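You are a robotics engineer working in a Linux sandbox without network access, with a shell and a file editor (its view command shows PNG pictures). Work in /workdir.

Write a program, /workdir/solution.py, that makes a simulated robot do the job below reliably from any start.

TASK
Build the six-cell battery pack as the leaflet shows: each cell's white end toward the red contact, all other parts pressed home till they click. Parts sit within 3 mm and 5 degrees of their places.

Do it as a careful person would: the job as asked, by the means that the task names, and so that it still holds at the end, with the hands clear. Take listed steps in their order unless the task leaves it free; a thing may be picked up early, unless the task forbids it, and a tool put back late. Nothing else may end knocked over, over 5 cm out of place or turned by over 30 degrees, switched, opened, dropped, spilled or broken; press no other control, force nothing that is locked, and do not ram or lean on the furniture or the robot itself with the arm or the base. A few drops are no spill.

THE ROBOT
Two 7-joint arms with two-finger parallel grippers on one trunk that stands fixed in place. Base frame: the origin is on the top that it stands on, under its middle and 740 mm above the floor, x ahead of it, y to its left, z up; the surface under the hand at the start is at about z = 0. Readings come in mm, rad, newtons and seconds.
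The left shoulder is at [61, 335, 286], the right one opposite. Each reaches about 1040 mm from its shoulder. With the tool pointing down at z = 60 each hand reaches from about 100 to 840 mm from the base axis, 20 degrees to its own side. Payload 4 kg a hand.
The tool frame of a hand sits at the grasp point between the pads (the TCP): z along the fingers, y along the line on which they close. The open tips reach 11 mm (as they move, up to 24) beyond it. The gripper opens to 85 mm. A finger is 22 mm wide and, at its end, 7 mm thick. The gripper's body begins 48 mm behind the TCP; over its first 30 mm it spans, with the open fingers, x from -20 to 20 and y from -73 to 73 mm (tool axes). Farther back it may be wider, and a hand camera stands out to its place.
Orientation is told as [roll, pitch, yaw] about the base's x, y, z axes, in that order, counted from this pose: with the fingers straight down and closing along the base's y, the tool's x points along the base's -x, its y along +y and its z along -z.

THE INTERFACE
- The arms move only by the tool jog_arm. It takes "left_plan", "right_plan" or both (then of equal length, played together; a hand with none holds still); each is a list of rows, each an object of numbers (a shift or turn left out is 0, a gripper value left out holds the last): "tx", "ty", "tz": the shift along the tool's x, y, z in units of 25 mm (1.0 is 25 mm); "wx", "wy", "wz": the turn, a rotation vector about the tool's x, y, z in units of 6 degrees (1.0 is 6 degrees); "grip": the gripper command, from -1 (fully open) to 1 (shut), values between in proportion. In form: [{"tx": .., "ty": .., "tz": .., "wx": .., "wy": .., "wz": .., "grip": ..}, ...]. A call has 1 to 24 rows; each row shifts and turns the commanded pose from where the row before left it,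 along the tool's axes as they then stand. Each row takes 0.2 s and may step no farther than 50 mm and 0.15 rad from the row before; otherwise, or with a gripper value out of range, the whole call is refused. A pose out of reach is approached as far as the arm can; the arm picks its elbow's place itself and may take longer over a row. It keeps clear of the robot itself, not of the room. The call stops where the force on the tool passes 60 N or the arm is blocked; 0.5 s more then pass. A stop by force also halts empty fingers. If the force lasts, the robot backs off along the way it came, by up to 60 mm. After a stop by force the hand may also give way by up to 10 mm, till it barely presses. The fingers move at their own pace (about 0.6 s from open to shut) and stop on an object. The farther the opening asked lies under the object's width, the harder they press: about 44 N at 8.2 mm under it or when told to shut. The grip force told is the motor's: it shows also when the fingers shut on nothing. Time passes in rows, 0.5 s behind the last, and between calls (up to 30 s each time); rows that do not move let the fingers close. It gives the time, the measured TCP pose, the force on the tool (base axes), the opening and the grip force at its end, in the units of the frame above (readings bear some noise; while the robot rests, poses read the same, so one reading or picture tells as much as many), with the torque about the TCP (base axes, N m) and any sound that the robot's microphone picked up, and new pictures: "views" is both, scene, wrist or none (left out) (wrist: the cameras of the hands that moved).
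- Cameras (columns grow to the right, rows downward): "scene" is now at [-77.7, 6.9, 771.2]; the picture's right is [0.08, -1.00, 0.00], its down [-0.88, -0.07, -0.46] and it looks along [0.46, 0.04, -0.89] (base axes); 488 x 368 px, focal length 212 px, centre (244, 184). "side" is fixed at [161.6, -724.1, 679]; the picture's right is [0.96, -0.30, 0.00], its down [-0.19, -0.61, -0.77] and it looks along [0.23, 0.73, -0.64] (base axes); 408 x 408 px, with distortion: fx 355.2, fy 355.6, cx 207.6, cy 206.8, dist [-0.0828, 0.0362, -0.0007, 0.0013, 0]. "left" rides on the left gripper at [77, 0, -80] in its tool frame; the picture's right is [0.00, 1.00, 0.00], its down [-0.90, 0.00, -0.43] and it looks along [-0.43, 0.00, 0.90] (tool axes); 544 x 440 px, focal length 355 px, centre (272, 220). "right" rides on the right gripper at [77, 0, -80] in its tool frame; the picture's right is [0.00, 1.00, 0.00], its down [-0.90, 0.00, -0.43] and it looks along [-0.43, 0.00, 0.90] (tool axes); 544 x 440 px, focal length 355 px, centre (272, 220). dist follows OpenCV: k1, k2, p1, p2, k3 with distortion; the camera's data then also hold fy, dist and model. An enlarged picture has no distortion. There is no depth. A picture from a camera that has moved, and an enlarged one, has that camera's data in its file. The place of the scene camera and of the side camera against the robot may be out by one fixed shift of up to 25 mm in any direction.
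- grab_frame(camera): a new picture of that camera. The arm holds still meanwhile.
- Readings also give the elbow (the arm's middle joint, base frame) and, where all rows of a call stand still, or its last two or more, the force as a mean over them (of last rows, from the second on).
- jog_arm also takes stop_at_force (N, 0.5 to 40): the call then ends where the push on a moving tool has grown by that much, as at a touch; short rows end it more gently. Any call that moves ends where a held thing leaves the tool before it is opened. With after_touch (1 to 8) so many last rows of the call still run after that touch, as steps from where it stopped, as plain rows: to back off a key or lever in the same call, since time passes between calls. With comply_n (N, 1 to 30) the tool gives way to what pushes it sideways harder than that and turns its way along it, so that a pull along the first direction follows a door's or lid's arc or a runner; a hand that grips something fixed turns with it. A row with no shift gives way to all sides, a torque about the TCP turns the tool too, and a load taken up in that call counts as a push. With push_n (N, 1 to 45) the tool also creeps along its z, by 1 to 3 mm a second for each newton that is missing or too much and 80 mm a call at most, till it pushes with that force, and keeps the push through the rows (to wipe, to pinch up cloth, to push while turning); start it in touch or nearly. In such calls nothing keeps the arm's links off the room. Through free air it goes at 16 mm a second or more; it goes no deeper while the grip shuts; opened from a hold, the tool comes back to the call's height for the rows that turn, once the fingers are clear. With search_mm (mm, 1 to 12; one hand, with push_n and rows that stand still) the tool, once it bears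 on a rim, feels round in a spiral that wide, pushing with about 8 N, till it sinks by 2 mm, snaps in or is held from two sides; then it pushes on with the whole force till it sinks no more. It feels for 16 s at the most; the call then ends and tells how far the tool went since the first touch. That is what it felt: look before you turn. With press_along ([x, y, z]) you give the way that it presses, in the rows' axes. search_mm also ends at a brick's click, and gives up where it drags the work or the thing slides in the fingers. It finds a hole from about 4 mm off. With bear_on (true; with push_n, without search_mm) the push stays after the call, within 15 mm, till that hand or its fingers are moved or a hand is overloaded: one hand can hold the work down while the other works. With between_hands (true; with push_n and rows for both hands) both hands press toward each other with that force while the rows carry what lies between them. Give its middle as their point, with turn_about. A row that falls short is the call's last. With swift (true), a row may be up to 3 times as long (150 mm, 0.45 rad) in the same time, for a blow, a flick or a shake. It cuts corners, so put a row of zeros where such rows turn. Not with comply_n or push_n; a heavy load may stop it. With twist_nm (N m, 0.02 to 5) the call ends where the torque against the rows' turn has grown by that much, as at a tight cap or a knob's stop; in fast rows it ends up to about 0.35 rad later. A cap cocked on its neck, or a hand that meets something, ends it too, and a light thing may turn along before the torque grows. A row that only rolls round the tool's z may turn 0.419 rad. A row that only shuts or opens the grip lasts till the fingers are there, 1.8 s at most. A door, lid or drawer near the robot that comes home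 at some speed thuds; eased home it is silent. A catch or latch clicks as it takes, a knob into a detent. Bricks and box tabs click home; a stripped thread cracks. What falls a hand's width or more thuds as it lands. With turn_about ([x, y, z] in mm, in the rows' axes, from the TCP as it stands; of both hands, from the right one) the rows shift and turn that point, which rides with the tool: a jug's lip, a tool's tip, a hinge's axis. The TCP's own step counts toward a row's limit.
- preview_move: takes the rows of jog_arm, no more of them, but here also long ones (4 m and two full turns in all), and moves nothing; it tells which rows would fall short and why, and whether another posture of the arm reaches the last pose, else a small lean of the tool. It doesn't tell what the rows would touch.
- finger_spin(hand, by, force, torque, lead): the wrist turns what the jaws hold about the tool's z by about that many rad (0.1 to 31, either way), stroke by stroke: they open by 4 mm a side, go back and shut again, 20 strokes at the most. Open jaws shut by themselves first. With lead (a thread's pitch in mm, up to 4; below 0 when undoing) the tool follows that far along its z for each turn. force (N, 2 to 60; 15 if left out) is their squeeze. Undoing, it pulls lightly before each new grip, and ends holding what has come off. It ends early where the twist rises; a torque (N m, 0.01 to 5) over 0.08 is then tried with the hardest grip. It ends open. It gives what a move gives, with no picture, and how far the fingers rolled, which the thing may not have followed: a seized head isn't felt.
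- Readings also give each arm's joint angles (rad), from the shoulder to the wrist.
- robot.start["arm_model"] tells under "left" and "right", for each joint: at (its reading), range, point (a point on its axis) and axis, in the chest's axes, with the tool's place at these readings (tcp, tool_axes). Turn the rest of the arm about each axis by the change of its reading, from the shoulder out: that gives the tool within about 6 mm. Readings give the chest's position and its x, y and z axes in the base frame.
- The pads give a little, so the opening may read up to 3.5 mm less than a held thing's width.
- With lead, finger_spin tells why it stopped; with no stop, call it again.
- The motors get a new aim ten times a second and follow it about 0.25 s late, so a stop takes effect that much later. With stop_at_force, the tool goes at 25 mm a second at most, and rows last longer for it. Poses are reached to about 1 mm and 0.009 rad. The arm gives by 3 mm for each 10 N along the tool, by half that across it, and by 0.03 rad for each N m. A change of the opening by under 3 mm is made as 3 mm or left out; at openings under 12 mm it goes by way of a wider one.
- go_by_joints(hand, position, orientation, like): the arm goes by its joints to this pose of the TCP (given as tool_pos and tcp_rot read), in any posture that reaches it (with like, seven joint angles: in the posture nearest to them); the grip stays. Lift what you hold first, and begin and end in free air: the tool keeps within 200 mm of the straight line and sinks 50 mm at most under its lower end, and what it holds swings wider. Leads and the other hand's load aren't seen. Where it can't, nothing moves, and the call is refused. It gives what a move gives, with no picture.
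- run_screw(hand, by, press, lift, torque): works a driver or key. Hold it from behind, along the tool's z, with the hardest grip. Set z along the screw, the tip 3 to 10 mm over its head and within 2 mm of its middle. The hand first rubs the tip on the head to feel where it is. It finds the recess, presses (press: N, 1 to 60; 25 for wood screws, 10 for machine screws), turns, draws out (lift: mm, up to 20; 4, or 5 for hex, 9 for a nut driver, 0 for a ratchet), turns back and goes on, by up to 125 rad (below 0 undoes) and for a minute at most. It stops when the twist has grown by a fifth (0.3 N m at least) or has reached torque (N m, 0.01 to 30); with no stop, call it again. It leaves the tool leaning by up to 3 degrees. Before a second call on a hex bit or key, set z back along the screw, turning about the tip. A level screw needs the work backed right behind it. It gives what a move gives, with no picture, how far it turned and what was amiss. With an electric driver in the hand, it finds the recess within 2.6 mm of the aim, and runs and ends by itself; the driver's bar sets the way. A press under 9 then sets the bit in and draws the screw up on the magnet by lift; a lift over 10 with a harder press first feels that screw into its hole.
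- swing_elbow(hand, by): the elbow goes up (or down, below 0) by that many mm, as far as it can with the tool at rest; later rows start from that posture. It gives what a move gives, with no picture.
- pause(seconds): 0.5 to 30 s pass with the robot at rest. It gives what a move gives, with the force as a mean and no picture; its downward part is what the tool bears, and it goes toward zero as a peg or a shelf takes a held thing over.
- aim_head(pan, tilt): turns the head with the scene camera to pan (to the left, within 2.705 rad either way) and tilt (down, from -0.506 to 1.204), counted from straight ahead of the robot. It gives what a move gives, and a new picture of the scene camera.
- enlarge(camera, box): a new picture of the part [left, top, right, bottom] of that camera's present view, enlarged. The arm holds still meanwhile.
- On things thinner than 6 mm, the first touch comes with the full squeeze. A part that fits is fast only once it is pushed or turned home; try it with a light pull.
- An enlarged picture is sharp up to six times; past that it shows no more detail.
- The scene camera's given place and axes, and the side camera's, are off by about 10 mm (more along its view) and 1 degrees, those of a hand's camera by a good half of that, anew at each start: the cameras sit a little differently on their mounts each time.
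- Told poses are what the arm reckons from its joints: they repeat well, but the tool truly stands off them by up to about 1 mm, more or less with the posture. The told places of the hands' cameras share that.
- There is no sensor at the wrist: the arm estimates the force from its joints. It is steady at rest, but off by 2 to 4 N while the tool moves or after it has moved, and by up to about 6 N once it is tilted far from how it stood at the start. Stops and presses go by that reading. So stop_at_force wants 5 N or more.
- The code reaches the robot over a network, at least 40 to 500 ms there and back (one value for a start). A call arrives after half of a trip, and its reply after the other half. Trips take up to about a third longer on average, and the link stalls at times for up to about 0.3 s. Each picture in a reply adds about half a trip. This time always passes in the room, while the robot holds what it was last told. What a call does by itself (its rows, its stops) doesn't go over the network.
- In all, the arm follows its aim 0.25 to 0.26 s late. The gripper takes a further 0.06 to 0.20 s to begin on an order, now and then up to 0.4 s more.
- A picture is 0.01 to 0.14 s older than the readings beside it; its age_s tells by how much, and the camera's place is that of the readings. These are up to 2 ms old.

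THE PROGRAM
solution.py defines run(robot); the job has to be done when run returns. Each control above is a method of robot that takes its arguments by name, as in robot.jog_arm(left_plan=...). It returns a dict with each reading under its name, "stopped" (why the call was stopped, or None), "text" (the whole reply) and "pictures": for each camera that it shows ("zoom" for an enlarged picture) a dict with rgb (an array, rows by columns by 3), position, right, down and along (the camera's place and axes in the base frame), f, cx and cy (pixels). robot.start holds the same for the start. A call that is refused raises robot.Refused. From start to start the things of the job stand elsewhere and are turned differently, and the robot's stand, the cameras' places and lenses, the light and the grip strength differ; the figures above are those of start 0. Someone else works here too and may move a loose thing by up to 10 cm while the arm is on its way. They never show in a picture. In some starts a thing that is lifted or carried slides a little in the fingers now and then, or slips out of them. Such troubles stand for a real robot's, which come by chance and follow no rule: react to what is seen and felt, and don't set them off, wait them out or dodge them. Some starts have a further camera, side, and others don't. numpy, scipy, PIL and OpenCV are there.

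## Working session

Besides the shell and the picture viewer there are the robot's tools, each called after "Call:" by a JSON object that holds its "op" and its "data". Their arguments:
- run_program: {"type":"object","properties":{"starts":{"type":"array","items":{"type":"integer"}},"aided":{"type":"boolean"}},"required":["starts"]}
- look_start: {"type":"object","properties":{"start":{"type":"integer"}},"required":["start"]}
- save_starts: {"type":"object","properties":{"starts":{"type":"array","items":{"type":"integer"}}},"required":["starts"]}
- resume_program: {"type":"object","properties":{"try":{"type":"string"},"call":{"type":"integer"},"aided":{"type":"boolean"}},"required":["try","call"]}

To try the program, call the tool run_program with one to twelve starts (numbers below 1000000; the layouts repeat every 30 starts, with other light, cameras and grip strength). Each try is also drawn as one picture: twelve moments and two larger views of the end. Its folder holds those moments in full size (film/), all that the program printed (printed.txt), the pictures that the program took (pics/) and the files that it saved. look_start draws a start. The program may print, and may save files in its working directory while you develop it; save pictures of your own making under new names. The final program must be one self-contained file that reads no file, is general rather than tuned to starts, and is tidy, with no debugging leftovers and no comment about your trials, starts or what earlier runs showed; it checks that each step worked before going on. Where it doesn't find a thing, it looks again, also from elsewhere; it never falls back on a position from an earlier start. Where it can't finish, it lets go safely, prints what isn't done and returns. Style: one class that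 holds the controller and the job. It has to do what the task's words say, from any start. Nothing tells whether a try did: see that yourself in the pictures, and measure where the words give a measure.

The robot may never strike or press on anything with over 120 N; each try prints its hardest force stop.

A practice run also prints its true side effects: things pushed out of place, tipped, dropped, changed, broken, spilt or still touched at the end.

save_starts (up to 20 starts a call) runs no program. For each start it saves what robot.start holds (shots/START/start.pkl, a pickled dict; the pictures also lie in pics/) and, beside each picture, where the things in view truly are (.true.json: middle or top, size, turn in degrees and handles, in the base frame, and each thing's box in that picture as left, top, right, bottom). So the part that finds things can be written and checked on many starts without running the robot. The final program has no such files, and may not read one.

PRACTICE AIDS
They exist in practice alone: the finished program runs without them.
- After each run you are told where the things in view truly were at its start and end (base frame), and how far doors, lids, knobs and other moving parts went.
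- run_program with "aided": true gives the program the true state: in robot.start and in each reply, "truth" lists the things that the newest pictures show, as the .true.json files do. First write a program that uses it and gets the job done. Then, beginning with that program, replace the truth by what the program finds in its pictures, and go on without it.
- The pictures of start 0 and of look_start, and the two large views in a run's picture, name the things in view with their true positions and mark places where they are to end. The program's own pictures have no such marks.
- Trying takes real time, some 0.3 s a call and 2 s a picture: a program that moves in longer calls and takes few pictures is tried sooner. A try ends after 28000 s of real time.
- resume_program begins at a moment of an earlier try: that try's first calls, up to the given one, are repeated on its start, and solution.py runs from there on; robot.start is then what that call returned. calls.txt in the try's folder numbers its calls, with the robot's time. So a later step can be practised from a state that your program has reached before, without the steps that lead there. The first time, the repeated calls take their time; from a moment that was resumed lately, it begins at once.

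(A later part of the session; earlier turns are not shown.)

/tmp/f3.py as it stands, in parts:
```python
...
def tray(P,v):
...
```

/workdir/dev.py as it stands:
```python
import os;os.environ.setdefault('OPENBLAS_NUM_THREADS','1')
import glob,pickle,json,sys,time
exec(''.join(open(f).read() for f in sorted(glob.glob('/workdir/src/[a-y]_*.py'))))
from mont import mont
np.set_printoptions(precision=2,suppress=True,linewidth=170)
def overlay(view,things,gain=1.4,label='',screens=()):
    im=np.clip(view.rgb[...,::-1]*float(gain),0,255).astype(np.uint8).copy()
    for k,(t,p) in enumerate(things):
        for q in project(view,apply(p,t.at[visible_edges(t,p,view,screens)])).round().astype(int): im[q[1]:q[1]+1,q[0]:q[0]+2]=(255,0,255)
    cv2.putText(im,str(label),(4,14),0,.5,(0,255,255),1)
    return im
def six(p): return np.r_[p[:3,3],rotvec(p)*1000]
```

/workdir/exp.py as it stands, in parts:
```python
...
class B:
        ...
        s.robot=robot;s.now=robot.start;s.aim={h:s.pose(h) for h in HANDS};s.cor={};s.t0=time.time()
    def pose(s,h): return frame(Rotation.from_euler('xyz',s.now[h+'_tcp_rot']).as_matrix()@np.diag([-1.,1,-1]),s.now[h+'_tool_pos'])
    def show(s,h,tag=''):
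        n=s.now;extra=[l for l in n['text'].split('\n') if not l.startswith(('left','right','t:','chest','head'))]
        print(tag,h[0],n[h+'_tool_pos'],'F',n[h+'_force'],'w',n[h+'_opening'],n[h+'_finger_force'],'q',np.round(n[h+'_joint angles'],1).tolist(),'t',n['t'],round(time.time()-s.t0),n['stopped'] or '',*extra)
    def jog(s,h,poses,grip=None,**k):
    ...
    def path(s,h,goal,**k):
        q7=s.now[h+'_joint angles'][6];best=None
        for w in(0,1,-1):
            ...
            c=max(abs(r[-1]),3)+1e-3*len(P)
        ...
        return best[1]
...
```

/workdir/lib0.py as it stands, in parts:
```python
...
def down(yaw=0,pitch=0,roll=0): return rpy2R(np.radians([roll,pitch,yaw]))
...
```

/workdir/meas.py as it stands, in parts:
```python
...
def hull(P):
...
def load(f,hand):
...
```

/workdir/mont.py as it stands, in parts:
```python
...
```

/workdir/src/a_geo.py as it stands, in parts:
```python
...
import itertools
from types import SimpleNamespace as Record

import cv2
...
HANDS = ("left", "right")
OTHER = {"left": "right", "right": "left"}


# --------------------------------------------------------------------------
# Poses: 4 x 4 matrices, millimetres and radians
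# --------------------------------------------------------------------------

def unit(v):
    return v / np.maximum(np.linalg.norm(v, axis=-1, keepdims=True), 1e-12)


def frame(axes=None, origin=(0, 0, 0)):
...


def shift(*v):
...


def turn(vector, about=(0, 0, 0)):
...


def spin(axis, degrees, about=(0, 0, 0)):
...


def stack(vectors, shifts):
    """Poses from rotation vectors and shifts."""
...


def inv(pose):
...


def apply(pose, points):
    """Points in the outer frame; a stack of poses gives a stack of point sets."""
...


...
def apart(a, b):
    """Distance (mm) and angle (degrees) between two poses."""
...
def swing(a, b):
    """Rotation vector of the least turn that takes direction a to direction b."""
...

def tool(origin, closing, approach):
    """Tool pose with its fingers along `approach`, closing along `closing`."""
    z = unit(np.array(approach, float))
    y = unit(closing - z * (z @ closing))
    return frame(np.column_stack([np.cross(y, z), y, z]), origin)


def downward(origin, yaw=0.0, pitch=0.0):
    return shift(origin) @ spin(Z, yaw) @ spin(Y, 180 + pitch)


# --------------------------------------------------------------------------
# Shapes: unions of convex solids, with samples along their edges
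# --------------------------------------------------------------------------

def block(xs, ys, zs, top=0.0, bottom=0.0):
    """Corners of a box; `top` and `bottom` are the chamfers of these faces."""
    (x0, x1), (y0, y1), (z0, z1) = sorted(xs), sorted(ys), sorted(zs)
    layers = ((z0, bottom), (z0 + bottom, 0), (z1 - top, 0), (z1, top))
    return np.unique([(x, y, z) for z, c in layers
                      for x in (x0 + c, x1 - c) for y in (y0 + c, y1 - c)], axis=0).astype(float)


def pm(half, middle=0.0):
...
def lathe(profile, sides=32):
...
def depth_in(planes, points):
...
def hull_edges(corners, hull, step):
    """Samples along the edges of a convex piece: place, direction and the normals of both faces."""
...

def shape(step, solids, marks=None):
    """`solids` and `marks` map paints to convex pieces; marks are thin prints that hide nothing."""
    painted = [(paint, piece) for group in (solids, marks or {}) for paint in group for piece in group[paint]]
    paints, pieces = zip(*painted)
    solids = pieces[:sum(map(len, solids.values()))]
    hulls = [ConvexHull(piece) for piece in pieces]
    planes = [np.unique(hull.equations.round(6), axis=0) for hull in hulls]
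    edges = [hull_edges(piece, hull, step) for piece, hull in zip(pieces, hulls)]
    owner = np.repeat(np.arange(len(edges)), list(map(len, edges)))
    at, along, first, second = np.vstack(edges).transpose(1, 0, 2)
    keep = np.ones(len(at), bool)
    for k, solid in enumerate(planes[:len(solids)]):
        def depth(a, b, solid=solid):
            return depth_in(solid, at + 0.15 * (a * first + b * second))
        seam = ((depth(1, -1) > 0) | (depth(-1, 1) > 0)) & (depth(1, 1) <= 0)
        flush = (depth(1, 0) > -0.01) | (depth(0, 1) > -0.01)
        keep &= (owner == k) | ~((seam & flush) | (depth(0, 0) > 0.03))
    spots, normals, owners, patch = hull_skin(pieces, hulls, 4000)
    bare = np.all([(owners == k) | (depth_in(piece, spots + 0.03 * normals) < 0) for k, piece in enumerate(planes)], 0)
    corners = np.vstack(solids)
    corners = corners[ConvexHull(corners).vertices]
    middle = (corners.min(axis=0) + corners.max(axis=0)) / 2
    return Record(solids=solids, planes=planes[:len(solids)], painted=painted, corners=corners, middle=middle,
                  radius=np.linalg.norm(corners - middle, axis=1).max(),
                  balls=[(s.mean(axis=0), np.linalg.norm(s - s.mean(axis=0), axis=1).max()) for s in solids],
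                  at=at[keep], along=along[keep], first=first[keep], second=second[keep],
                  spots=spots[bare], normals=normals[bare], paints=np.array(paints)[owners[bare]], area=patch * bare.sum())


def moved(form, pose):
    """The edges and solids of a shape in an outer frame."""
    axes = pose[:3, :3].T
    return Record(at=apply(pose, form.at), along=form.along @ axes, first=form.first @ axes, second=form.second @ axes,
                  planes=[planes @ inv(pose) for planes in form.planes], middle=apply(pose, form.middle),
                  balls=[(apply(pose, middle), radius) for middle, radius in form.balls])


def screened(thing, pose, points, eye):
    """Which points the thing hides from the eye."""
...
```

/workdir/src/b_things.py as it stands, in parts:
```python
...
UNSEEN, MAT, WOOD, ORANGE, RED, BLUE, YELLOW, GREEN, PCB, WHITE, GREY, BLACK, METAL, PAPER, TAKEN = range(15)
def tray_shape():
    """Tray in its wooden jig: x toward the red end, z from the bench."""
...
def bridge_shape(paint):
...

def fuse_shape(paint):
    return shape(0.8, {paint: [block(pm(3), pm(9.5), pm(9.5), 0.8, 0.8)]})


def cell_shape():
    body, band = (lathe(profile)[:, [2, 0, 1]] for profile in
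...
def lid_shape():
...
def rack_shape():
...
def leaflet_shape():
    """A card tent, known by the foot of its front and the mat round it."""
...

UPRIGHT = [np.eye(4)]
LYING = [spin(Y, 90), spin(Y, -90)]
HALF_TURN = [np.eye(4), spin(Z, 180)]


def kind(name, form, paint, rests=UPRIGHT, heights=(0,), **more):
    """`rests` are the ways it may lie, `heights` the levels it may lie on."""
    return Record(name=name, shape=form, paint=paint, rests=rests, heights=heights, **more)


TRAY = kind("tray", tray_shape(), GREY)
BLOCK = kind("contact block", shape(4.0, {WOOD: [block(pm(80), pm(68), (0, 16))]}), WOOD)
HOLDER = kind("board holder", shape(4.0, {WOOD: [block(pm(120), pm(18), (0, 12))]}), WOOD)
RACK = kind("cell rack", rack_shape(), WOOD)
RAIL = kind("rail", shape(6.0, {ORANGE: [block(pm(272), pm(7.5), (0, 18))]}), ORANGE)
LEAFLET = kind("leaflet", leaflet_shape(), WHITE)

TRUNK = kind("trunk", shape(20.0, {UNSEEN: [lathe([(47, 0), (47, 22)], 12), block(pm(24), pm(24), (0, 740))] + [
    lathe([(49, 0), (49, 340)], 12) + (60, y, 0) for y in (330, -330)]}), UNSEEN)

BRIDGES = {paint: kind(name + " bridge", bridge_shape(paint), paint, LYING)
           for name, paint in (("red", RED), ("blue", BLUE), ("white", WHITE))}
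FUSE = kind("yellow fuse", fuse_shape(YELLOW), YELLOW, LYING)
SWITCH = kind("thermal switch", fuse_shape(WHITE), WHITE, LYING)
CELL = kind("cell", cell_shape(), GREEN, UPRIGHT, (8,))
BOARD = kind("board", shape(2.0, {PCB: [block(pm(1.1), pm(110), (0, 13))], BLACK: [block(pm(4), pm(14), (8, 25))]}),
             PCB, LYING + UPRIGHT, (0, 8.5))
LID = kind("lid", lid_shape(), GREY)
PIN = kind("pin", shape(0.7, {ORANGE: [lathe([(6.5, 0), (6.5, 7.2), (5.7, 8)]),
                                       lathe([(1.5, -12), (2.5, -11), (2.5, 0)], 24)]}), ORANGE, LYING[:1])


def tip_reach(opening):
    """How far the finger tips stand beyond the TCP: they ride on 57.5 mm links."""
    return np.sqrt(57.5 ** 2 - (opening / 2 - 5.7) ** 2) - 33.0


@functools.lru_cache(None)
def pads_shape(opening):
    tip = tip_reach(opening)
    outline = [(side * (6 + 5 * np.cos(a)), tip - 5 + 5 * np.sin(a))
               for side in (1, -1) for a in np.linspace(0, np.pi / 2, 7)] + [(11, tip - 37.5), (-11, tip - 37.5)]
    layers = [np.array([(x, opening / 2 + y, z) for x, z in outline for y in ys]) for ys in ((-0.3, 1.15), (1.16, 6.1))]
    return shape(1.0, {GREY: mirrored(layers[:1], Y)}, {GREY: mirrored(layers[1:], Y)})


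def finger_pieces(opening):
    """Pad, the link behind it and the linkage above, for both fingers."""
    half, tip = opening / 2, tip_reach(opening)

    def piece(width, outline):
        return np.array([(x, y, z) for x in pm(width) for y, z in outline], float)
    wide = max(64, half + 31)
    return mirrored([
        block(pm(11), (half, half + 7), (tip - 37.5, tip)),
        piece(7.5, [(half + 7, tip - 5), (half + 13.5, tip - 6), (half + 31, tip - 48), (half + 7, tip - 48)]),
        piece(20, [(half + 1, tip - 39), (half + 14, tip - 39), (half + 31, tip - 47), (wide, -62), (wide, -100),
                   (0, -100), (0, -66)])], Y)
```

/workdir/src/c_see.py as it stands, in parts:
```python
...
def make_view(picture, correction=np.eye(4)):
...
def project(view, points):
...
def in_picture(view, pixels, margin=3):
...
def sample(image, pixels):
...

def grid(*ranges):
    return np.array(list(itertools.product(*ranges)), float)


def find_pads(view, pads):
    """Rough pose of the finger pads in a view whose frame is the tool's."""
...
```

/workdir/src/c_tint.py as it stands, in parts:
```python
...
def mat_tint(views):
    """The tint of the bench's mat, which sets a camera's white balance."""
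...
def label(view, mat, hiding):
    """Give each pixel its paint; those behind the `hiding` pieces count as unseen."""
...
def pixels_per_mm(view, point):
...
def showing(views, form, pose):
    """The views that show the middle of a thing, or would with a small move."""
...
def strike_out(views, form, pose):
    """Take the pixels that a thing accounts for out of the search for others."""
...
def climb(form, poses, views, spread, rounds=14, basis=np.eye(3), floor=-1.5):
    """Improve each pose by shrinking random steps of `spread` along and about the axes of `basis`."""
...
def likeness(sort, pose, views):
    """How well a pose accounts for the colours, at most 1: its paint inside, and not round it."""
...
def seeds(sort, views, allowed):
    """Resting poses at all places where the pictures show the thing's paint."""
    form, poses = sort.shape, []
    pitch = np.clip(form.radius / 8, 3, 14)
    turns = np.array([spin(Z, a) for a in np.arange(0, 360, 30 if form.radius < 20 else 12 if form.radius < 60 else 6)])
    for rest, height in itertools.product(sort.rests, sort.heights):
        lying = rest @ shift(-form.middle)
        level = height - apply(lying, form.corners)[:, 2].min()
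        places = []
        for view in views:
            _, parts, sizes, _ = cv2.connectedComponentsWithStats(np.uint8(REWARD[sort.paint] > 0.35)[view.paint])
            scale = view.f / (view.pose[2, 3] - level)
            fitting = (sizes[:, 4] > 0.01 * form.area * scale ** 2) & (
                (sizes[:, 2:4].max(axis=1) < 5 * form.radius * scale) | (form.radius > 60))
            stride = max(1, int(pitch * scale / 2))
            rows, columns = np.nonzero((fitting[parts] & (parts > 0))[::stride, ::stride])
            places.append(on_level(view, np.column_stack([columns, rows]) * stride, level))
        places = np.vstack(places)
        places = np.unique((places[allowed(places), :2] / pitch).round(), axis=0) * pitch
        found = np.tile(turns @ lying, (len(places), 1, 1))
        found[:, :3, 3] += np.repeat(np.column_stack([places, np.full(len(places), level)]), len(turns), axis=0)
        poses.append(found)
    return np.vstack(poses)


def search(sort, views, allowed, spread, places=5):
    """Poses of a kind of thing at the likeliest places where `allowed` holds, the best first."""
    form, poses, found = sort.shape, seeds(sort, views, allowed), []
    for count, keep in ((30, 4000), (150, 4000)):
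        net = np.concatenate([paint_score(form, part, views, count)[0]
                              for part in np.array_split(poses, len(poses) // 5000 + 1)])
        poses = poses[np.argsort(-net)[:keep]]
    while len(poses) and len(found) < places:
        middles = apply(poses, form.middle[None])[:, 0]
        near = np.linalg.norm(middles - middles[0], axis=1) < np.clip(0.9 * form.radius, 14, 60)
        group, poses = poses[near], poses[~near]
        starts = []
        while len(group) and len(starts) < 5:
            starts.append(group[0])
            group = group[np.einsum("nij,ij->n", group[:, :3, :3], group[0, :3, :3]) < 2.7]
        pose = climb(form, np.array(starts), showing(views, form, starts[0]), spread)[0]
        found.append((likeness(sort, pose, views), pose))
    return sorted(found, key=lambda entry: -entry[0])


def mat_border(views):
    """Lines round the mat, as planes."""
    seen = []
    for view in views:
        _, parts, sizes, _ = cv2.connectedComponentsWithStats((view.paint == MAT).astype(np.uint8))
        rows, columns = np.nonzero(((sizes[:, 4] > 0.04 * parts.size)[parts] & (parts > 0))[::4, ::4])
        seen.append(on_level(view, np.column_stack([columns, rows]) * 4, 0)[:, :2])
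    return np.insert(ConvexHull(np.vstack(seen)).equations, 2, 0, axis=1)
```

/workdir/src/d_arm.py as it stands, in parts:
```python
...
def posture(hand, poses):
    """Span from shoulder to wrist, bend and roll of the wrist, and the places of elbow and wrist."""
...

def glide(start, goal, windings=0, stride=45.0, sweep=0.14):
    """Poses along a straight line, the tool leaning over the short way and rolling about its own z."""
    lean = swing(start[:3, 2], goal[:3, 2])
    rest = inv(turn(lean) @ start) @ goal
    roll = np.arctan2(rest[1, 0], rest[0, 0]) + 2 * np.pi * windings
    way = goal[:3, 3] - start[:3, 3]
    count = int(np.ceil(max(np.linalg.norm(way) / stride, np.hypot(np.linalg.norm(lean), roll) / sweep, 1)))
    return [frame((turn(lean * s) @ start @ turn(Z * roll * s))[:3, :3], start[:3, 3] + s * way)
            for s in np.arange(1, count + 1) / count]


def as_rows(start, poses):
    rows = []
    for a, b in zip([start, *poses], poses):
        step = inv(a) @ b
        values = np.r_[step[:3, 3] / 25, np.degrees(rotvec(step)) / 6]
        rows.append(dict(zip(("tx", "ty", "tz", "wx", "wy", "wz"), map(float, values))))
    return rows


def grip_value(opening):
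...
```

```bash
cd /workdir; python - <<'E'
import re
s=open('src/a_geo.py').read()
s=s.replace("from types import SimpleNamespace as Record\n","from types import SimpleNamespace\n")
s=s.replace('''OTHER = {"left": "right", "right": "left"}
''','''OTHER = {"left": "right", "right": "left"}


class Record(SimpleNamespace):
    """A bundle of named values, equal only to itself."""
    __eq__, __ne__, __hash__ = object.__eq__, object.__ne__, object.__hash__


class Mishap(Exception):
    """A step did not go as planned."""
''')
s=s.replace('''def tool(origin, closing, approach):
    """Tool pose with its fingers along `approach`, closing along `closing`."""
    z = unit(np.array(approach, float))
    y = unit(closing - z * (z @ closing))
    return frame(np.column_stack([np.cross(y, z), y, z]), origin)
''','''def tool(origin, closing, approach):
    """Tool pose with its fingers along `approach`, closing along `closing`."""
    z = unit(np.array(approach, float))
    y = unit(closing - z * (z @ closing))
    return frame(np.column_stack([np.cross(y, z), y, z]), origin)


def tilt(poses):
    """Degrees by which tools are off pointing straight down."""
    return np.degrees(np.arccos(np.clip(-poses[..., 2, 2], -1, 1)))


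def behind(poses, distance):
    return poses @ shift(0, 0, -distance)


def above(poses, height):
    return shift(0, 0, height) @ poses


def grid(*ranges):
    return np.array(list(itertools.product(*ranges)), float)
''')
s=s.replace('''                  radius=np.linalg.norm(corners - middle, axis=1).max(),
                  balls=[(s.mean(axis=0), np.linalg.norm(s - s.mean(axis=0), axis=1).max()) for s in solids],
''','''                  radius=np.linalg.norm(corners - middle, axis=1).max(), balls=list(map(ball_round, solids)),
                  skin=at[::len(at) // 150 + 1], give=0.0,
''')
s=s.replace('''def shape(step, solids, marks=None):''','''def ball_round(piece):
    return piece.mean(axis=0), np.linalg.norm(piece - piece.mean(axis=0), axis=1).max()


def planes_of(hull):
    return np.unique(hull.equations.round(6), axis=0)


def shape(step, solids, marks=None):''')
s=s.replace("planes = [np.unique(hull.equations.round(6), axis=0) for hull in hulls]","planes = list(map(planes_of, hulls))")
s=s.replace('''def moved(form, pose):''','''def bulk(solids):
    """A shape that only stands in the way."""
    return Record(solids=solids, planes=[planes_of(ConvexHull(s)) for s in solids], balls=list(map(ball_round, solids)))


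def moved(form, pose):''')
open('src/a_geo.py','w').write(s)
s=open('src/c_see.py').read()
s=s.replace('''def grid(*ranges):
    return np.array(list(itertools.product(*ranges)), float)


''','')
open('src/c_see.py','w').write(s)

s=open('src/b_things.py').read()
a=s.index('UPRIGHT = [np.eye(4)]');b=s.index('def tip_reach')
s=s[:a]+'''UPRIGHT = [np.eye(4)]
LYING = [spin(Y, 90), spin(Y, -90)]
HALF_TURN = [np.eye(4), spin(Z, 180)]


def pinch(closing, xs, ys, zs, enough):
    """Two opposite faces of a box that the pads may take; `enough` mm2 of them make a firm hold."""
    low, high = np.array([xs, ys, zs], float).T
    return Record(closing=closing, middle=(low + high) / 2, size=high - low, width=(high - low) @ closing, enough=enough)


def kind(name, form, paint, rests=UPRIGHT, heights=(0,), guises=UPRIGHT, axis=None, pinches=(), tops=(), clicks=True):
    """`rests` are the ways it may lie and `heights` the levels it may lie on. `guises` are turns that leave it
    looking much the same, `axis` is that of a round thing, and `tops` are the places to press it home by."""
    return Record(name=name, shape=form, paint=paint, rests=rests, heights=heights, guises=guises, axis=axis,
                  pinches=pinches, tops=tops, clicks=clicks)


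def bridge_kind(name, paint):
    box = pm(2.7), pm(26.2), pm(9.5)
    return kind(name, bridge_shape(paint), paint, LYING, guises=[np.eye(4), spin(X, 180)], tops=[9.5 * Z],
                pinches=[pinch(X, *box, 170), pinch(Y, *box, 70), pinch(Z, *box, 110)])


def fuse_kind(name, paint):
    box = pm(3), pm(9.5), pm(9.5)
    return kind(name, shape(0.8, {paint: [block(*box, 0.8, 0.8)]}), paint, LYING, guises=[np.eye(4), spin(X, 90)],
                tops=[9.5 * Z], pinches=[pinch(X, *box, 150), pinch(Y, *box, 60), pinch(Z, *box, 60)])


def board_kind():
    sheet, connector = (pm(1.1), pm(110), (0, 13)), (pm(4), pm(14), (8, 25))
    return kind("board", shape(2.0, {PCB: [block(*sheet)], BLACK: [block(*connector)]}), PCB, LYING + UPRIGHT, (0, 8.5),
                guises=[np.eye(4), spin(Y, 180, 6.5 * Z)], tops=[25 * Z],
                pinches=[pinch(X, *connector, 200), pinch(Y, *connector, 70), pinch(Z, *sheet, 90)])


def pin_kind():
    head, shaft = lathe([(6.5, 0), (6.5, 7.2), (5.7, 8)]), lathe([(1.5, -12), (2.5, -11), (2.5, 0)], 24)
    return kind("pin", shape(0.7, {ORANGE: [head, shaft]}), ORANGE, LYING[:1], axis=Z, tops=[8 * Z],
                guises=[np.eye(4), spin(X, 180, -2 * Z)],
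                pinches=[pinch(Y, pm(2.5), pm(6.5), (0, 7.2), 32), pinch(X, pm(6.5), pm(2.5), (0, 7.2), 32),
                         pinch(Y, pm(3), pm(2.5), (-11, 0), 45)])


TRAY = kind("tray", tray_shape(), GREY, guises=HALF_TURN)
BLOCK = kind("contact block", shape(4.0, {WOOD: [block(pm(80), pm(68), (0, 16))]}), WOOD)
HOLDER = kind("board holder", shape(4.0, {WOOD: [block(pm(120), pm(18), (0, 12))]}), WOOD)
RACK = kind("cell rack", rack_shape(), WOOD)
RAIL = kind("rail", shape(6.0, {ORANGE: [block(pm(272), pm(7.5), (0, 18))]}), ORANGE)
LEAFLET = kind("leaflet", leaflet_shape(), WHITE)
TRUNK = kind("trunk", shape(20.0, {UNSEEN: [lathe([(47, 0), (47, 22)], 12), block(pm(24), pm(24), (0, 740))] + [
    lathe([(49, 0), (49, 340)], 12) + (60, y, 0) for y in (330, -330)]}), UNSEEN)

RED_BRIDGE, BLUE_BRIDGE = bridge_kind("red bridge", RED), bridge_kind("blue bridge", BLUE)
WHITE_BRIDGE = bridge_kind("white bridge", WHITE)
FUSE, SWITCH = fuse_kind("yellow fuse", YELLOW), fuse_kind("thermal switch", WHITE)
BOARD, PIN = board_kind(), pin_kind()
CELL = kind("cell", cell_shape(), GREEN, UPRIGHT, (8,), HALF_TURN, X, [pinch(Y, pm(31), pm(9.1), pm(3.2), 125)],
            [9.1 * Z], clicks=False)
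LID = kind("lid", lid_shape(), GREY, guises=HALF_TURN, pinches=[pinch(Y, pm(140), pm(30), (0, 13), 220)],
           tops=[(x, 0, 13) for x in (40, -100, 100)])


def leaflet_steps():
    """The leaflet's steps in order: a kind of part, and the equally good poses it may have in the tray."""
    def step(sort, place, turns=(0, 180)):
        return sort, np.array([shift(place) @ spin(Z, angle) for angle in turns])
    return [step(RED_BRIDGE, (108, 0, 22.5)), step(BLUE_BRIDGE, (-108, 0, 22.5)),
            *[step(WHITE_BRIDGE, (x, 0, 22.5)) for x in (36, -36)],
            *[step(CELL, (x, y, 22.1), [0]) for y in (17.4, -17.4) for x in (72, 0, -72)],
            step(BOARD, (0, 0, 18), (90, 270)),
            step(SWITCH, (-119.5, 0, 22.5)), step(FUSE, (119.5, 0, 22.5)),
            step(LID, (0, 0, 22), [0]),
            *[step(PIN, (x, 0, 35), range(0, 360, 30)) for x in (131, -131)]]


# --------------------------------------------------------------------------
# The hand, in its tool frame
# --------------------------------------------------------------------------

'''+s[b:]
s=s.replace('''def fuse_shape(paint):
    return shape(0.8, {paint: [block(pm(3), pm(9.5), pm(9.5), 0.8, 0.8)]})


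''','')
s+='''

@functools.lru_cache(None)
def hand_shape(opening):
    """Fingers, body, wrist and camera; `give` is the extra room wanted at each point of the skin."""
    camera = np.array([(x, y, z) for x, z in ((89, -74), (65, -85), (100, -98), (76, -109)) for y in pm(46)], float)
    bracket = np.array([(x, y, z) for x, z in ((95, -98), (70, -95), (30, -140), (45, -165)) for y in pm(18)], float)
    form = bulk(finger_pieces(opening) + [lathe([(39, -155), (39, -92), (24, -66)], 8),
                                          lathe([(49, -355), (49, -155)], 8), camera, bracket])
    steps = (4, 4, 8, 8, 18, 18, 30, 35, 18, 35)
    form.skin = np.vstack([np.vstack([piece, hull_edges(piece, ConvexHull(piece), step)[:, 0]])
                           for piece, step in zip(form.solids, steps)])
    form.give = np.interp(form.skin[:, 2], (-250, -70, -10), (15, 4, 0))
    return form


@functools.lru_cache(None)
def fingers_shape(opening):
    return bulk(finger_pieces(opening))
'''
open('src/b_things.py','w').write(s)
E
cat > src/e_plan.py <<'E'


# --------------------------------------------------------------------------
# Room for the hand, and the ways to grip a thing. Costs: lower is better, infinite is out of the question.
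# --------------------------------------------------------------------------

def solids_of(form, pose):
    """The convex pieces of a shape in the outer frame: their planes and their bounds."""
    back = inv(pose)
    return [(planes @ back, corners.min(axis=0), corners.max(axis=0))
            for planes, corners in zip(form.planes, (apply(pose, solid) for solid in form.solids))]


def room(form, poses, solids, most=10.0):
    """For each pose of a shape, the least distance (up to `most`) from its skin to the solids."""
    points = apply(np.reshape(poses, (-1, 4, 4)), form.skin)
    flat, reach = np.ascontiguousarray(points.reshape(-1, 3).T), most + np.max(form.give)
    gaps = np.full(flat.shape[1], reach)
    least, greatest = flat.min(axis=1, initial=np.inf), flat.max(axis=1, initial=-np.inf)
    for planes, low, high in solids:
        if np.all(low - reach < greatest) and np.all(high + reach > least):
            near = np.flatnonzero(flat[2] < high[2] + reach)
            for k in range(3):
                near = near[np.abs(flat[k, near] - (low[k] + high[k]) / 2) < (high[k] - low[k]) / 2 + reach]
            gaps[near] = np.minimum(gaps[near], -depth_in(planes, flat[:, near].T))
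    return np.minimum((gaps.reshape(points.shape[:2]) - form.give).min(axis=1), most)


def headroom(form, poses):
    """For each pose of a shape, the height of its lowest point."""
    return (poses[..., 2, :3] @ form.skin.T + poses[..., 2, 3:] - form.give).min(axis=-1)


def open_for(width):
    return max(width + 6.5, 13.0)


def gripping_room(width, tools, solids):
    """Room for a hand that comes in open and shuts on something of this width, or lets go of it and leaves."""
    gaps = room(hand_shape(open_for(width)), tools, solids, 3)
    for form, back in ((hand_shape(width), 0), (hand_shape(open_for(width)), 15), (hand_shape(open_for(width)), 40)):
        free = gaps > -3
        gaps[free] = np.minimum(gaps[free], room(form, behind(tools[free], back), solids, 3))
    return gaps


def gap_cost(gaps, least):
    return np.where(gaps < least, np.inf, 0.9 * (3 - gaps))


def ramp(value, easy, limit):
    share = np.maximum((value - easy) / (limit - easy), 0)
    return np.where(share > 1, np.inf, 4 * share ** 2)


def strain(hand, poses):
    """The cost of the arm's posture."""
    arm = posture(hand, poses)
    return (ramp(arm.span, 300, 248) + ramp(arm.span, 620, 722) + ramp(np.abs(arm.roll), 2.2, 2.8)
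            + ramp(arm.bend, 0.5, 0.22) + ramp(arm.bend, 1.6, 1.95))


@functools.lru_cache(None)
def grips_on(sort, faces):
    """Tool poses, in the thing's frame, that pinch these faces, and their costs."""
    counts = np.clip(faces.size * (1 - faces.closing) / 0.4, 1, 28).astype(int)
    spots = grid(*[((np.arange(n) + 0.5) / n - 0.5) * size for n, size in zip(counts, faces.size)])
    patch = np.prod(faces.size) / faces.width / len(spots)
    poses, costs = [], []
    for angle in range(0, 360, 15):
        axes = spin(faces.closing, angle) @ tool((0, 0, 0), faces.closing, np.roll(faces.closing, 1))
        across, deep = np.abs(axes[:3, :3].T[[0, 2]]) @ faces.size / 2
        side = np.arange(0, min(across + 8, 70), np.clip(across / 8, 1, 6))
        tips = grid(np.r_[-side[:0:-1], side], deep - 0.8 * np.arange(-3, (2 * deep - 2) / 0.8))
        tips = tips[tips[:, 1] < 25 - deep]
        x, z = np.abs(spots @ axes[:3, 0] - tips[:, :1]), spots @ axes[:3, 2] - tips[:, 1:]
        covered = np.hypot(np.maximum(x - 8, 0), np.maximum(z + 3, 0)) < 3
        firm = covered.sum(axis=1) * patch > 0.3 * faces.enough
        tips, covered = tips[firm], covered[firm]
        hold = covered.sum(axis=1) * patch / faces.enough
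        off_middle = faces.middle + covered @ spots / covered.sum(axis=1)[:, None] - sort.shape.middle
        costs.append(-4 * np.log(np.minimum(hold, 1)) + 3 * np.linalg.norm(off_middle, axis=1) / sort.shape.radius
                     + 0.03 * np.abs(tips[:, 0]) + 0.5 * (angle % 90 > 0))
        origins = np.column_stack([tips[:, 0], np.zeros(len(tips)), tips[:, 1] - tip_reach(faces.width)])
        poses.append(shift(faces.middle) @ axes @ stack(0 * origins, origins))
    poses, costs = np.vstack(poses), np.concatenate(costs)
    return np.vstack([poses, poses @ spin(Z, 180)]), np.r_[costs, costs]


def spares_itself(sort, width, grips):
    """Whether the hand touches the thing nowhere but on the pinched faces."""
    return room(hand_shape(width + 4), grips, solids_of(sort.shape, np.eye(4)), 3) > 1.8


def hands_room(giver, taker):
    """Room between two hands on one thing; each is a width and its grips in the thing's frame."""
    (width, grip), (other_width, grips) = giver, taker
    gaps = gripping_room(other_width, grips, solids_of(hand_shape(width), grip))
    return np.minimum(gaps, room(hand_shape(other_width), grips, solids_of(hand_shape(open_for(width)), grip), 3))


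@functools.lru_cache(None)
def meeting_places():
    """Frames in the air before the trunk where a thing may change hands, and their costs."""
    options = grid(range(240, 420, 40), range(-160, 200, 80), (80, 130), range(-75, 90, 15), (-15, 0, 15))
    poses = np.array([shift(x, y, z) @ spin(Z, yaw) @ spin(X, lean) for x, y, z, yaw, lean in options])
    return poses, np.square((options - (300, 0, 80, 0, 0)) / (150, 250, 70, 70, 25)).sum(axis=1)


def canonical(sort, pose):
    """The pose made exactly level if it nearly is; a round thing is turned about its axis till its y is level."""
    middle, axes = apply(pose, sort.shape.middle), pose[:3, :3]
    if sort.axis is not None:
        level = np.cross(Z, axes @ sort.axis)
        if np.linalg.norm(level) > 0.1:
            pose = pose @ turn(sort.axis * np.arctan2(unit(level) @ axes @ np.cross(sort.axis, Y), level @ axes[:, 1]
                                                      / np.linalg.norm(level)))
    steepest = pose[:3, np.argmax(np.abs(pose[2, :3]))]
    lean = swing(steepest * np.sign(steepest[2]), Z)
    return turn(lean, middle) @ pose if np.linalg.norm(lean) < np.clip(1.2 / sort.shape.radius, 0.015, 0.07) else pose
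E
python - <<'E'
import sys;sys.path.insert(0,'/workdir')
from dev import *
print(len(hand_shape(20).skin))
for s in (RED_BRIDGE,FUSE,BOARD,PIN,CELL,LID):
    for f in s.pinches:
        t=time.time();p,c=grips_on(s,f);print(s.name,f.width,len(p),c.min().round(2),round(time.time()-t,2),end=' | ')
    print()
for s,p in ((CELL,spin(Z,30)@spin(X,70)),(PIN,spin(Z,30)@spin(Y,88)@spin(Z,50))): print(canonical(s,p)[:3,:3])
E
```

```text
619
red bridge 5.4 16068 0.0 0.22 | red bridge 52.4 19812 0.0 0.07 | red bridge 19.0 14676 0.0 0.08 | 
yellow fuse 6.0 23544 0.0 0.23 | yellow fuse 19.0 21792 0.0 0.08 | yellow fuse 19.0 21792 0.0 0.08 | 
board 8.0 19536 0.01 0.2 | board 28.0 22064 0.0 0.12 | board 13.0 3860 2.58 0.04 | 
pin 13.0 10684 1.36 0.02 | pin 13.0 10684 1.36 0.02 | pin 5.0 15170 0.49 0.05 | 
cell 18.2 13880 0.0 0.09 | 
lid 60.0 5236 0.0 0.18 | 
[[ 0.87 -0.5   0.  ]
 [ 0.5   0.87  0.  ]
 [ 0.    0.    1.  ]]
[[-0.   -0.5   0.87]
 [ 0.    0.87  0.5 ]
 [-1.    0.    0.  ]]
```

```bash
cd /workdir; python - <<'E'
import sys;sys.path.insert(0,'/workdir')
from dev import *
o=[];F=[]
for n in range(30):
    s=pickle.load(open(f'shots/{n}/start.pkl','rb'))
    for h in HANDS:
        p=frame(Rotation.from_euler('xyz',s[h+'_tcp_rot']).as_matrix()@np.diag([-1.,1,-1]),s[h+'_tool_pos'])
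        o.append(six(inv(MOUNT)@inv(p)@make_view(s['pictures'][h]).pose));q=s['pictures'][h];F.append((q['f'],q['cx'],q['cy'],*q['rgb'].shape[:2],s[h+'_tool_pos'][2]))
print(np.mean(o,0),np.std(o,0),np.abs(o).max(0));print(np.min(F,0),np.max(F,0));print({k:v for k,v in s['pictures'][h].items() if k!='rgb'}, s['right_tcp_rot'])
E
cat > src/f_job.py <<'E'


# --------------------------------------------------------------------------
# The job
# --------------------------------------------------------------------------

# x, y and yaw of the left and the right hand, and their opening, for each look over the bench
SURVEY = (((400, 260, 20), (420, -380, 30), 85), ((370, 360, 90), (400, -150, 60), 60),
          ((290, 330, 180), (260, -130, 180), 40), ((260, 90, 190), (330, -380, 180), 20),
          ((400, 210, 270), (380, -300, 270), 85))
CLEAR_HEIGHT = 320
PARKING = {"left": (280, 500, CLEAR_HEIGHT), "right": (280, -500, CLEAR_HEIGHT)}
FIXTURES = (TRAY, RAIL, LEAFLET, BLOCK, RACK, HOLDER)
STOCK = ((TRAY, 1), (RAIL, 1), (LEAFLET, 1), (LID, 1), (CELL, 6), (BLOCK, 1), (RACK, 1), (HOLDER, 1), (BOARD, 1),
         (RED_BRIDGE, 1), (BLUE_BRIDGE, 1), (WHITE_BRIDGE, 2), (FUSE, 1), (SWITCH, 1), (PIN, 2))
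TOUCH = 8
PUSHES = (18, 30, 45)
CELL_DROP = 4.0


class PackBuilder:
    """Builds the pack. A grip is the pose of the tool in the frame of the thing that it takes."""

    def __init__(self, robot):
        self.robot, self.now = robot, robot.start
        self.lens = {hand: make_view(robot.start["pictures"][hand]) for hand in HANDS}
        self.mount, self.mat = dict.fromkeys(HANDS, MOUNT), {}
        self.things, self.keep_out, self.border = [], solids_of(TRUNK.shape, np.eye(4)), None
        self.held = dict.fromkeys(HANDS)
        self.clicks = 0

    # ---- what is where

    def pose(self, hand):
        axes = Rotation.from_euler("xyz", self.now[hand + "_tcp_rot"]).as_matrix()
        return frame(axes * (-1, 1, -1), self.now[hand + "_tool_pos"])

    def opening(self, hand):
        return max(round(2 * self.now[hand + "_opening"]) / 2, 0.0)

    def holder(self, part):
        return next((hand for hand, hold in self.held.items() if hold and hold.part is part), None)

    def held_pose(self, hand):
        return self.pose(hand) @ inv(self.held[hand].grip)

    def the(self, sort):
        return next(thing for thing in self.things if thing.sort is sort)

    def lying(self, but=None):
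        return [thing for thing in self.things if thing is not but and not thing.lost and not self.holder(thing)]

    def solids(self, but=None):
        return self.keep_out + [solid for thing in self.lying(but) for solid in solids_of(thing.sort.shape, thing.pose)]

    def in_hand(self, hand):
        """The hand and what it holds, as shapes with their poses."""
        hold = self.held[hand]
        return [(hand_shape(self.opening(hand)), self.pose(hand))] + (
            [(hold.part.sort.shape, self.held_pose(hand))] if hold else [])

    def screens(self, thing, place):
        """The other things that may hide this one near a place."""
        others = [(other.sort.shape, other.pose) for other in self.lying(thing) if other.sort is not LEAFLET]
        others += [self.in_hand(hand)[1] for hand, hold in self.held.items() if hold and hold.part is not thing]
        return [(form, pose) for form, pose in others
                if np.linalg.norm(apply(pose, form.middle) - place) < form.radius + min(thing.sort.shape.radius, 110) + 30]

    def on_bench(self, places):
        return depth_in(self.border, places) > 10

    # ---- moving

    def command(self, **arguments):
        self.now = self.robot.jog_arm(**arguments)
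        self.clicks += any(line.startswith("heard") and ("snap" in line or "click" in line)
                           for line in self.now["text"].lower().splitlines())
        for hand, hold in self.held.items():
            if hold and self.opening(hand) < max(hold.opening - 3, 1.5):
                hold.part.pose, hold.part.lost = self.held_pose(hand), True
                self.held[hand] = None
                raise Mishap("it slipped out of the fingers")

    def jog(self, paths, opening=None, **options):
        """Take the hands along their paths together; tells whether they got through unstopped."""
        plans = {hand: as_rows(self.pose(hand), path) for hand, path in paths.items()}
        count = max(map(len, plans.values()))
        for rows in plans.values():
            rows += [{"tz": 0.0}] * (count - len(rows))
            if opening is not None:
                rows[0]["grip"] = grip_value(opening)
        for first in range(0, count, 24):
            self.command(**{hand + "_plan": rows[first:first + 24] for hand, rows in plans.items()}, **options)
            if self.now["stopped"]:
                return False
        return True

    def set_opening(self, hand, opening):
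        self.command(**{hand + "_plan": [{"grip": grip_value(opening)}]})

    def route(self, hand, goal, opening):
        """The shortest of some paths to the goal that suits the arm and keeps clear of everything."""
        start, hold = self.pose(hand), self.held[hand]
        solids = self.solids() + [solid for shown in self.in_hand(OTHER[hand]) for solid in solids_of(*shown)]
        loads = [(hand_shape(max(opening or 0, self.opening(hand))), np.eye(4))]
        loads += [(hold.part.sort.shape, inv(hold.grip))] if hold else []

        def gap(poses):
            return min(np.minimum(room(form, poses @ place, solids, 15), headroom(form, poses @ place)).min()
                       for form, place in loads)
        wanted, options = min(14, gap(np.array([start, goal])) - 1), []
        for level, bulge, windings in itertools.product(
                (0, 110, 170, 240, CLEAR_HEIGHT), (0 * X, 90 * X, -90 * X, 200 * X, 120 * Y, -120 * Y), (0, 1, -1)):
            path = detour(start, goal, level, bulge, windings)
            arm = posture(hand, np.array([start] + path))
            roll = np.unwrap(np.r_[self.now[hand + "_joint angles"][6], arm.roll])
            awkward = (max(0, np.abs(roll[2:]).max() - 2.95) * 100 + max(0, 243 - arm.span[1:].min())
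                       + max(0, arm.span[1:].max() - 728) + max(0, 0.17 - arm.bend[1:].min()) * 50)
            options.append((len(path) + 0.02 * np.abs(bulge).sum() + 3 * awkward, path))
        for _, path in sorted(options, key=lambda option: option[0])[:60]:
            poses = np.array([start] + path)
            halfway = poses[1:].copy()
            halfway[:, :3, 3] = (poses[1:, :3, 3] + poses[:-1, :3, 3]) / 2
            if gap(poses) >= wanted and gap(halfway) >= min(wanted, 8) - 2:
                return path
        raise Mishap("there is no free way for the arm")

    def travel(self, hand, goal, opening=None):
        for _ in range(3):
            self.jog({hand: self.route(hand, goal, opening)}, opening)
            distance, angle = apart(self.pose(hand), goal)
            if distance < 6 and angle < 2.5:
                return
        raise Mishap("the arm did not get to its goal")

    def park(self, hand):
        if np.linalg.norm(self.pose(hand)[:3, 3] - PARKING[hand]) > 30:
            poses = np.array([downward(PARKING[hand], yaw) for yaw in range(0, 360, 20)])
            cost = strain(hand, poses) + np.abs(posture(hand, poses).roll - 0.6 * self.now[hand + "_joint angles"][6])
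            self.travel(hand, poses[np.argmin(cost)])

    def settle(self, hand, goal, tries=4):
        """Trim away what is left of the way to a near goal."""
        lever = self.held[hand].part.sort.shape.radius if self.held[hand] else 0
        for _ in range(tries):
            distance, angle = apart(self.pose(hand), goal)
            if distance < 0.35 and np.radians(angle) * max(lever, 35) < 0.35:
                return
            self.jog({hand: glide(self.pose(hand), goal)})

    def creep(self, hand, goal, stride=4.0):
        """Go straight to a near goal; tells whether nothing was touched."""
        return self.jog({hand: glide(self.pose(hand), goal, stride=stride, sweep=0.05)}, stop_at_force=TOUCH)

    def withdraw(self, hand, way):
        """Move off straight, also when a push has left the arm's aim deeper than the tool."""
        goal = shift(way) @ self.pose(hand)
        for _ in range(4):
            self.jog({hand: glide(self.pose(hand), goal, stride=12)})
            if apart(self.pose(hand), goal)[0] < 3:
                return

    def push(self, hand, force, **options):
        """Press straight down; tells whether something clicked."""
        clicks, pose = self.clicks, self.pose(hand)
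        self.jog({hand: [pose] * 6}, push_n=force, press_along=[float(c) for c in -pose[2, :3]], **options)
        return self.clicks > clicks

    # ---- looking

    def view_of(self, hand, picture):
        view = make_view(picture)
        view.hand, view.opening, view.tool = hand, self.opening(hand), view.pose @ inv(MOUNT)
        view.pose, view.screens = view.tool @ self.mount[hand], [(fingers_shape(view.opening), view.tool)]
        return view

    def paint(self, view):
        label(view, self.mat[view.hand], [apply(pose, piece) for form, pose in view.screens for piece in form.solids])
        return view

    def look(self, hand, points=None, margin=8):
        """A new picture of the hand's camera, enlarged to the points and `margin` mm round them."""
        if points is None:
            reply = self.robot.grab_frame(camera=hand)
        else:
            lens = self.lens[hand]
            lens.pose = self.pose(hand) @ self.mount[hand]
            pixels = np.clip(project(lens, points), 0, lens.size)
            spread = np.ptp(pixels, axis=0) + 2 * margin * pixels_per_mm(lens, points.mean(axis=0))
            half = lens.size / 2 * np.clip((spread / lens.size).max(), 1 / 6, 1)
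            centre = np.clip((pixels.min(axis=0) + pixels.max(axis=0)) / 2, half, lens.size - half)
            reply = self.robot.enlarge(camera=hand, box=[round(c) for c in (*(centre - half), *(centre + half))])
        view, other = self.view_of(hand, *reply["pictures"].values()), OTHER[hand]
        if apart(self.pose(other), view.tool)[0] < 150:
            view.screens.append((fingers_shape(self.opening(other)), self.pose(other)))
        return self.paint(view)

    def survey(self, turn_by=0):
        """Pictures of the whole bench, from above everything on it."""
        self.jog({hand: glide(self.pose(hand), above(self.pose(hand), max(CLEAR_HEIGHT - self.pose(hand)[2, 3], 0)))
                  for hand in HANDS})
        views = []
        for *places, opening in SURVEY:
            paths = {hand: self.route(hand, downward((x, y, CLEAR_HEIGHT), yaw + turn_by), opening)
                     for hand, (x, y, yaw) in zip(HANDS, places)}
            self.jog(paths, opening)
            views += [self.view_of(hand, self.robot.grab_frame(camera=hand)["pictures"][hand]) for hand in HANDS]
        return views

    def fit_mount(self, hand, views, landmarks, reaches, slack):
        """Correct where a camera sits on its hand, by the finger pads and by things whose places are known."""
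        forms, frames = [], []
        for view in (view for view in views if view.hand == hand):
            shown = [pads_shape(view.opening)] + [moved(thing.sort.shape, inv(view.tool) @ thing.pose)
                                                  for thing in landmarks if showing([view], thing.sort.shape, thing.pose)]
            forms += shown
            frames += [Record(**{**vars(view), "pose": self.mount[hand], "screens": []})] * len(shown)
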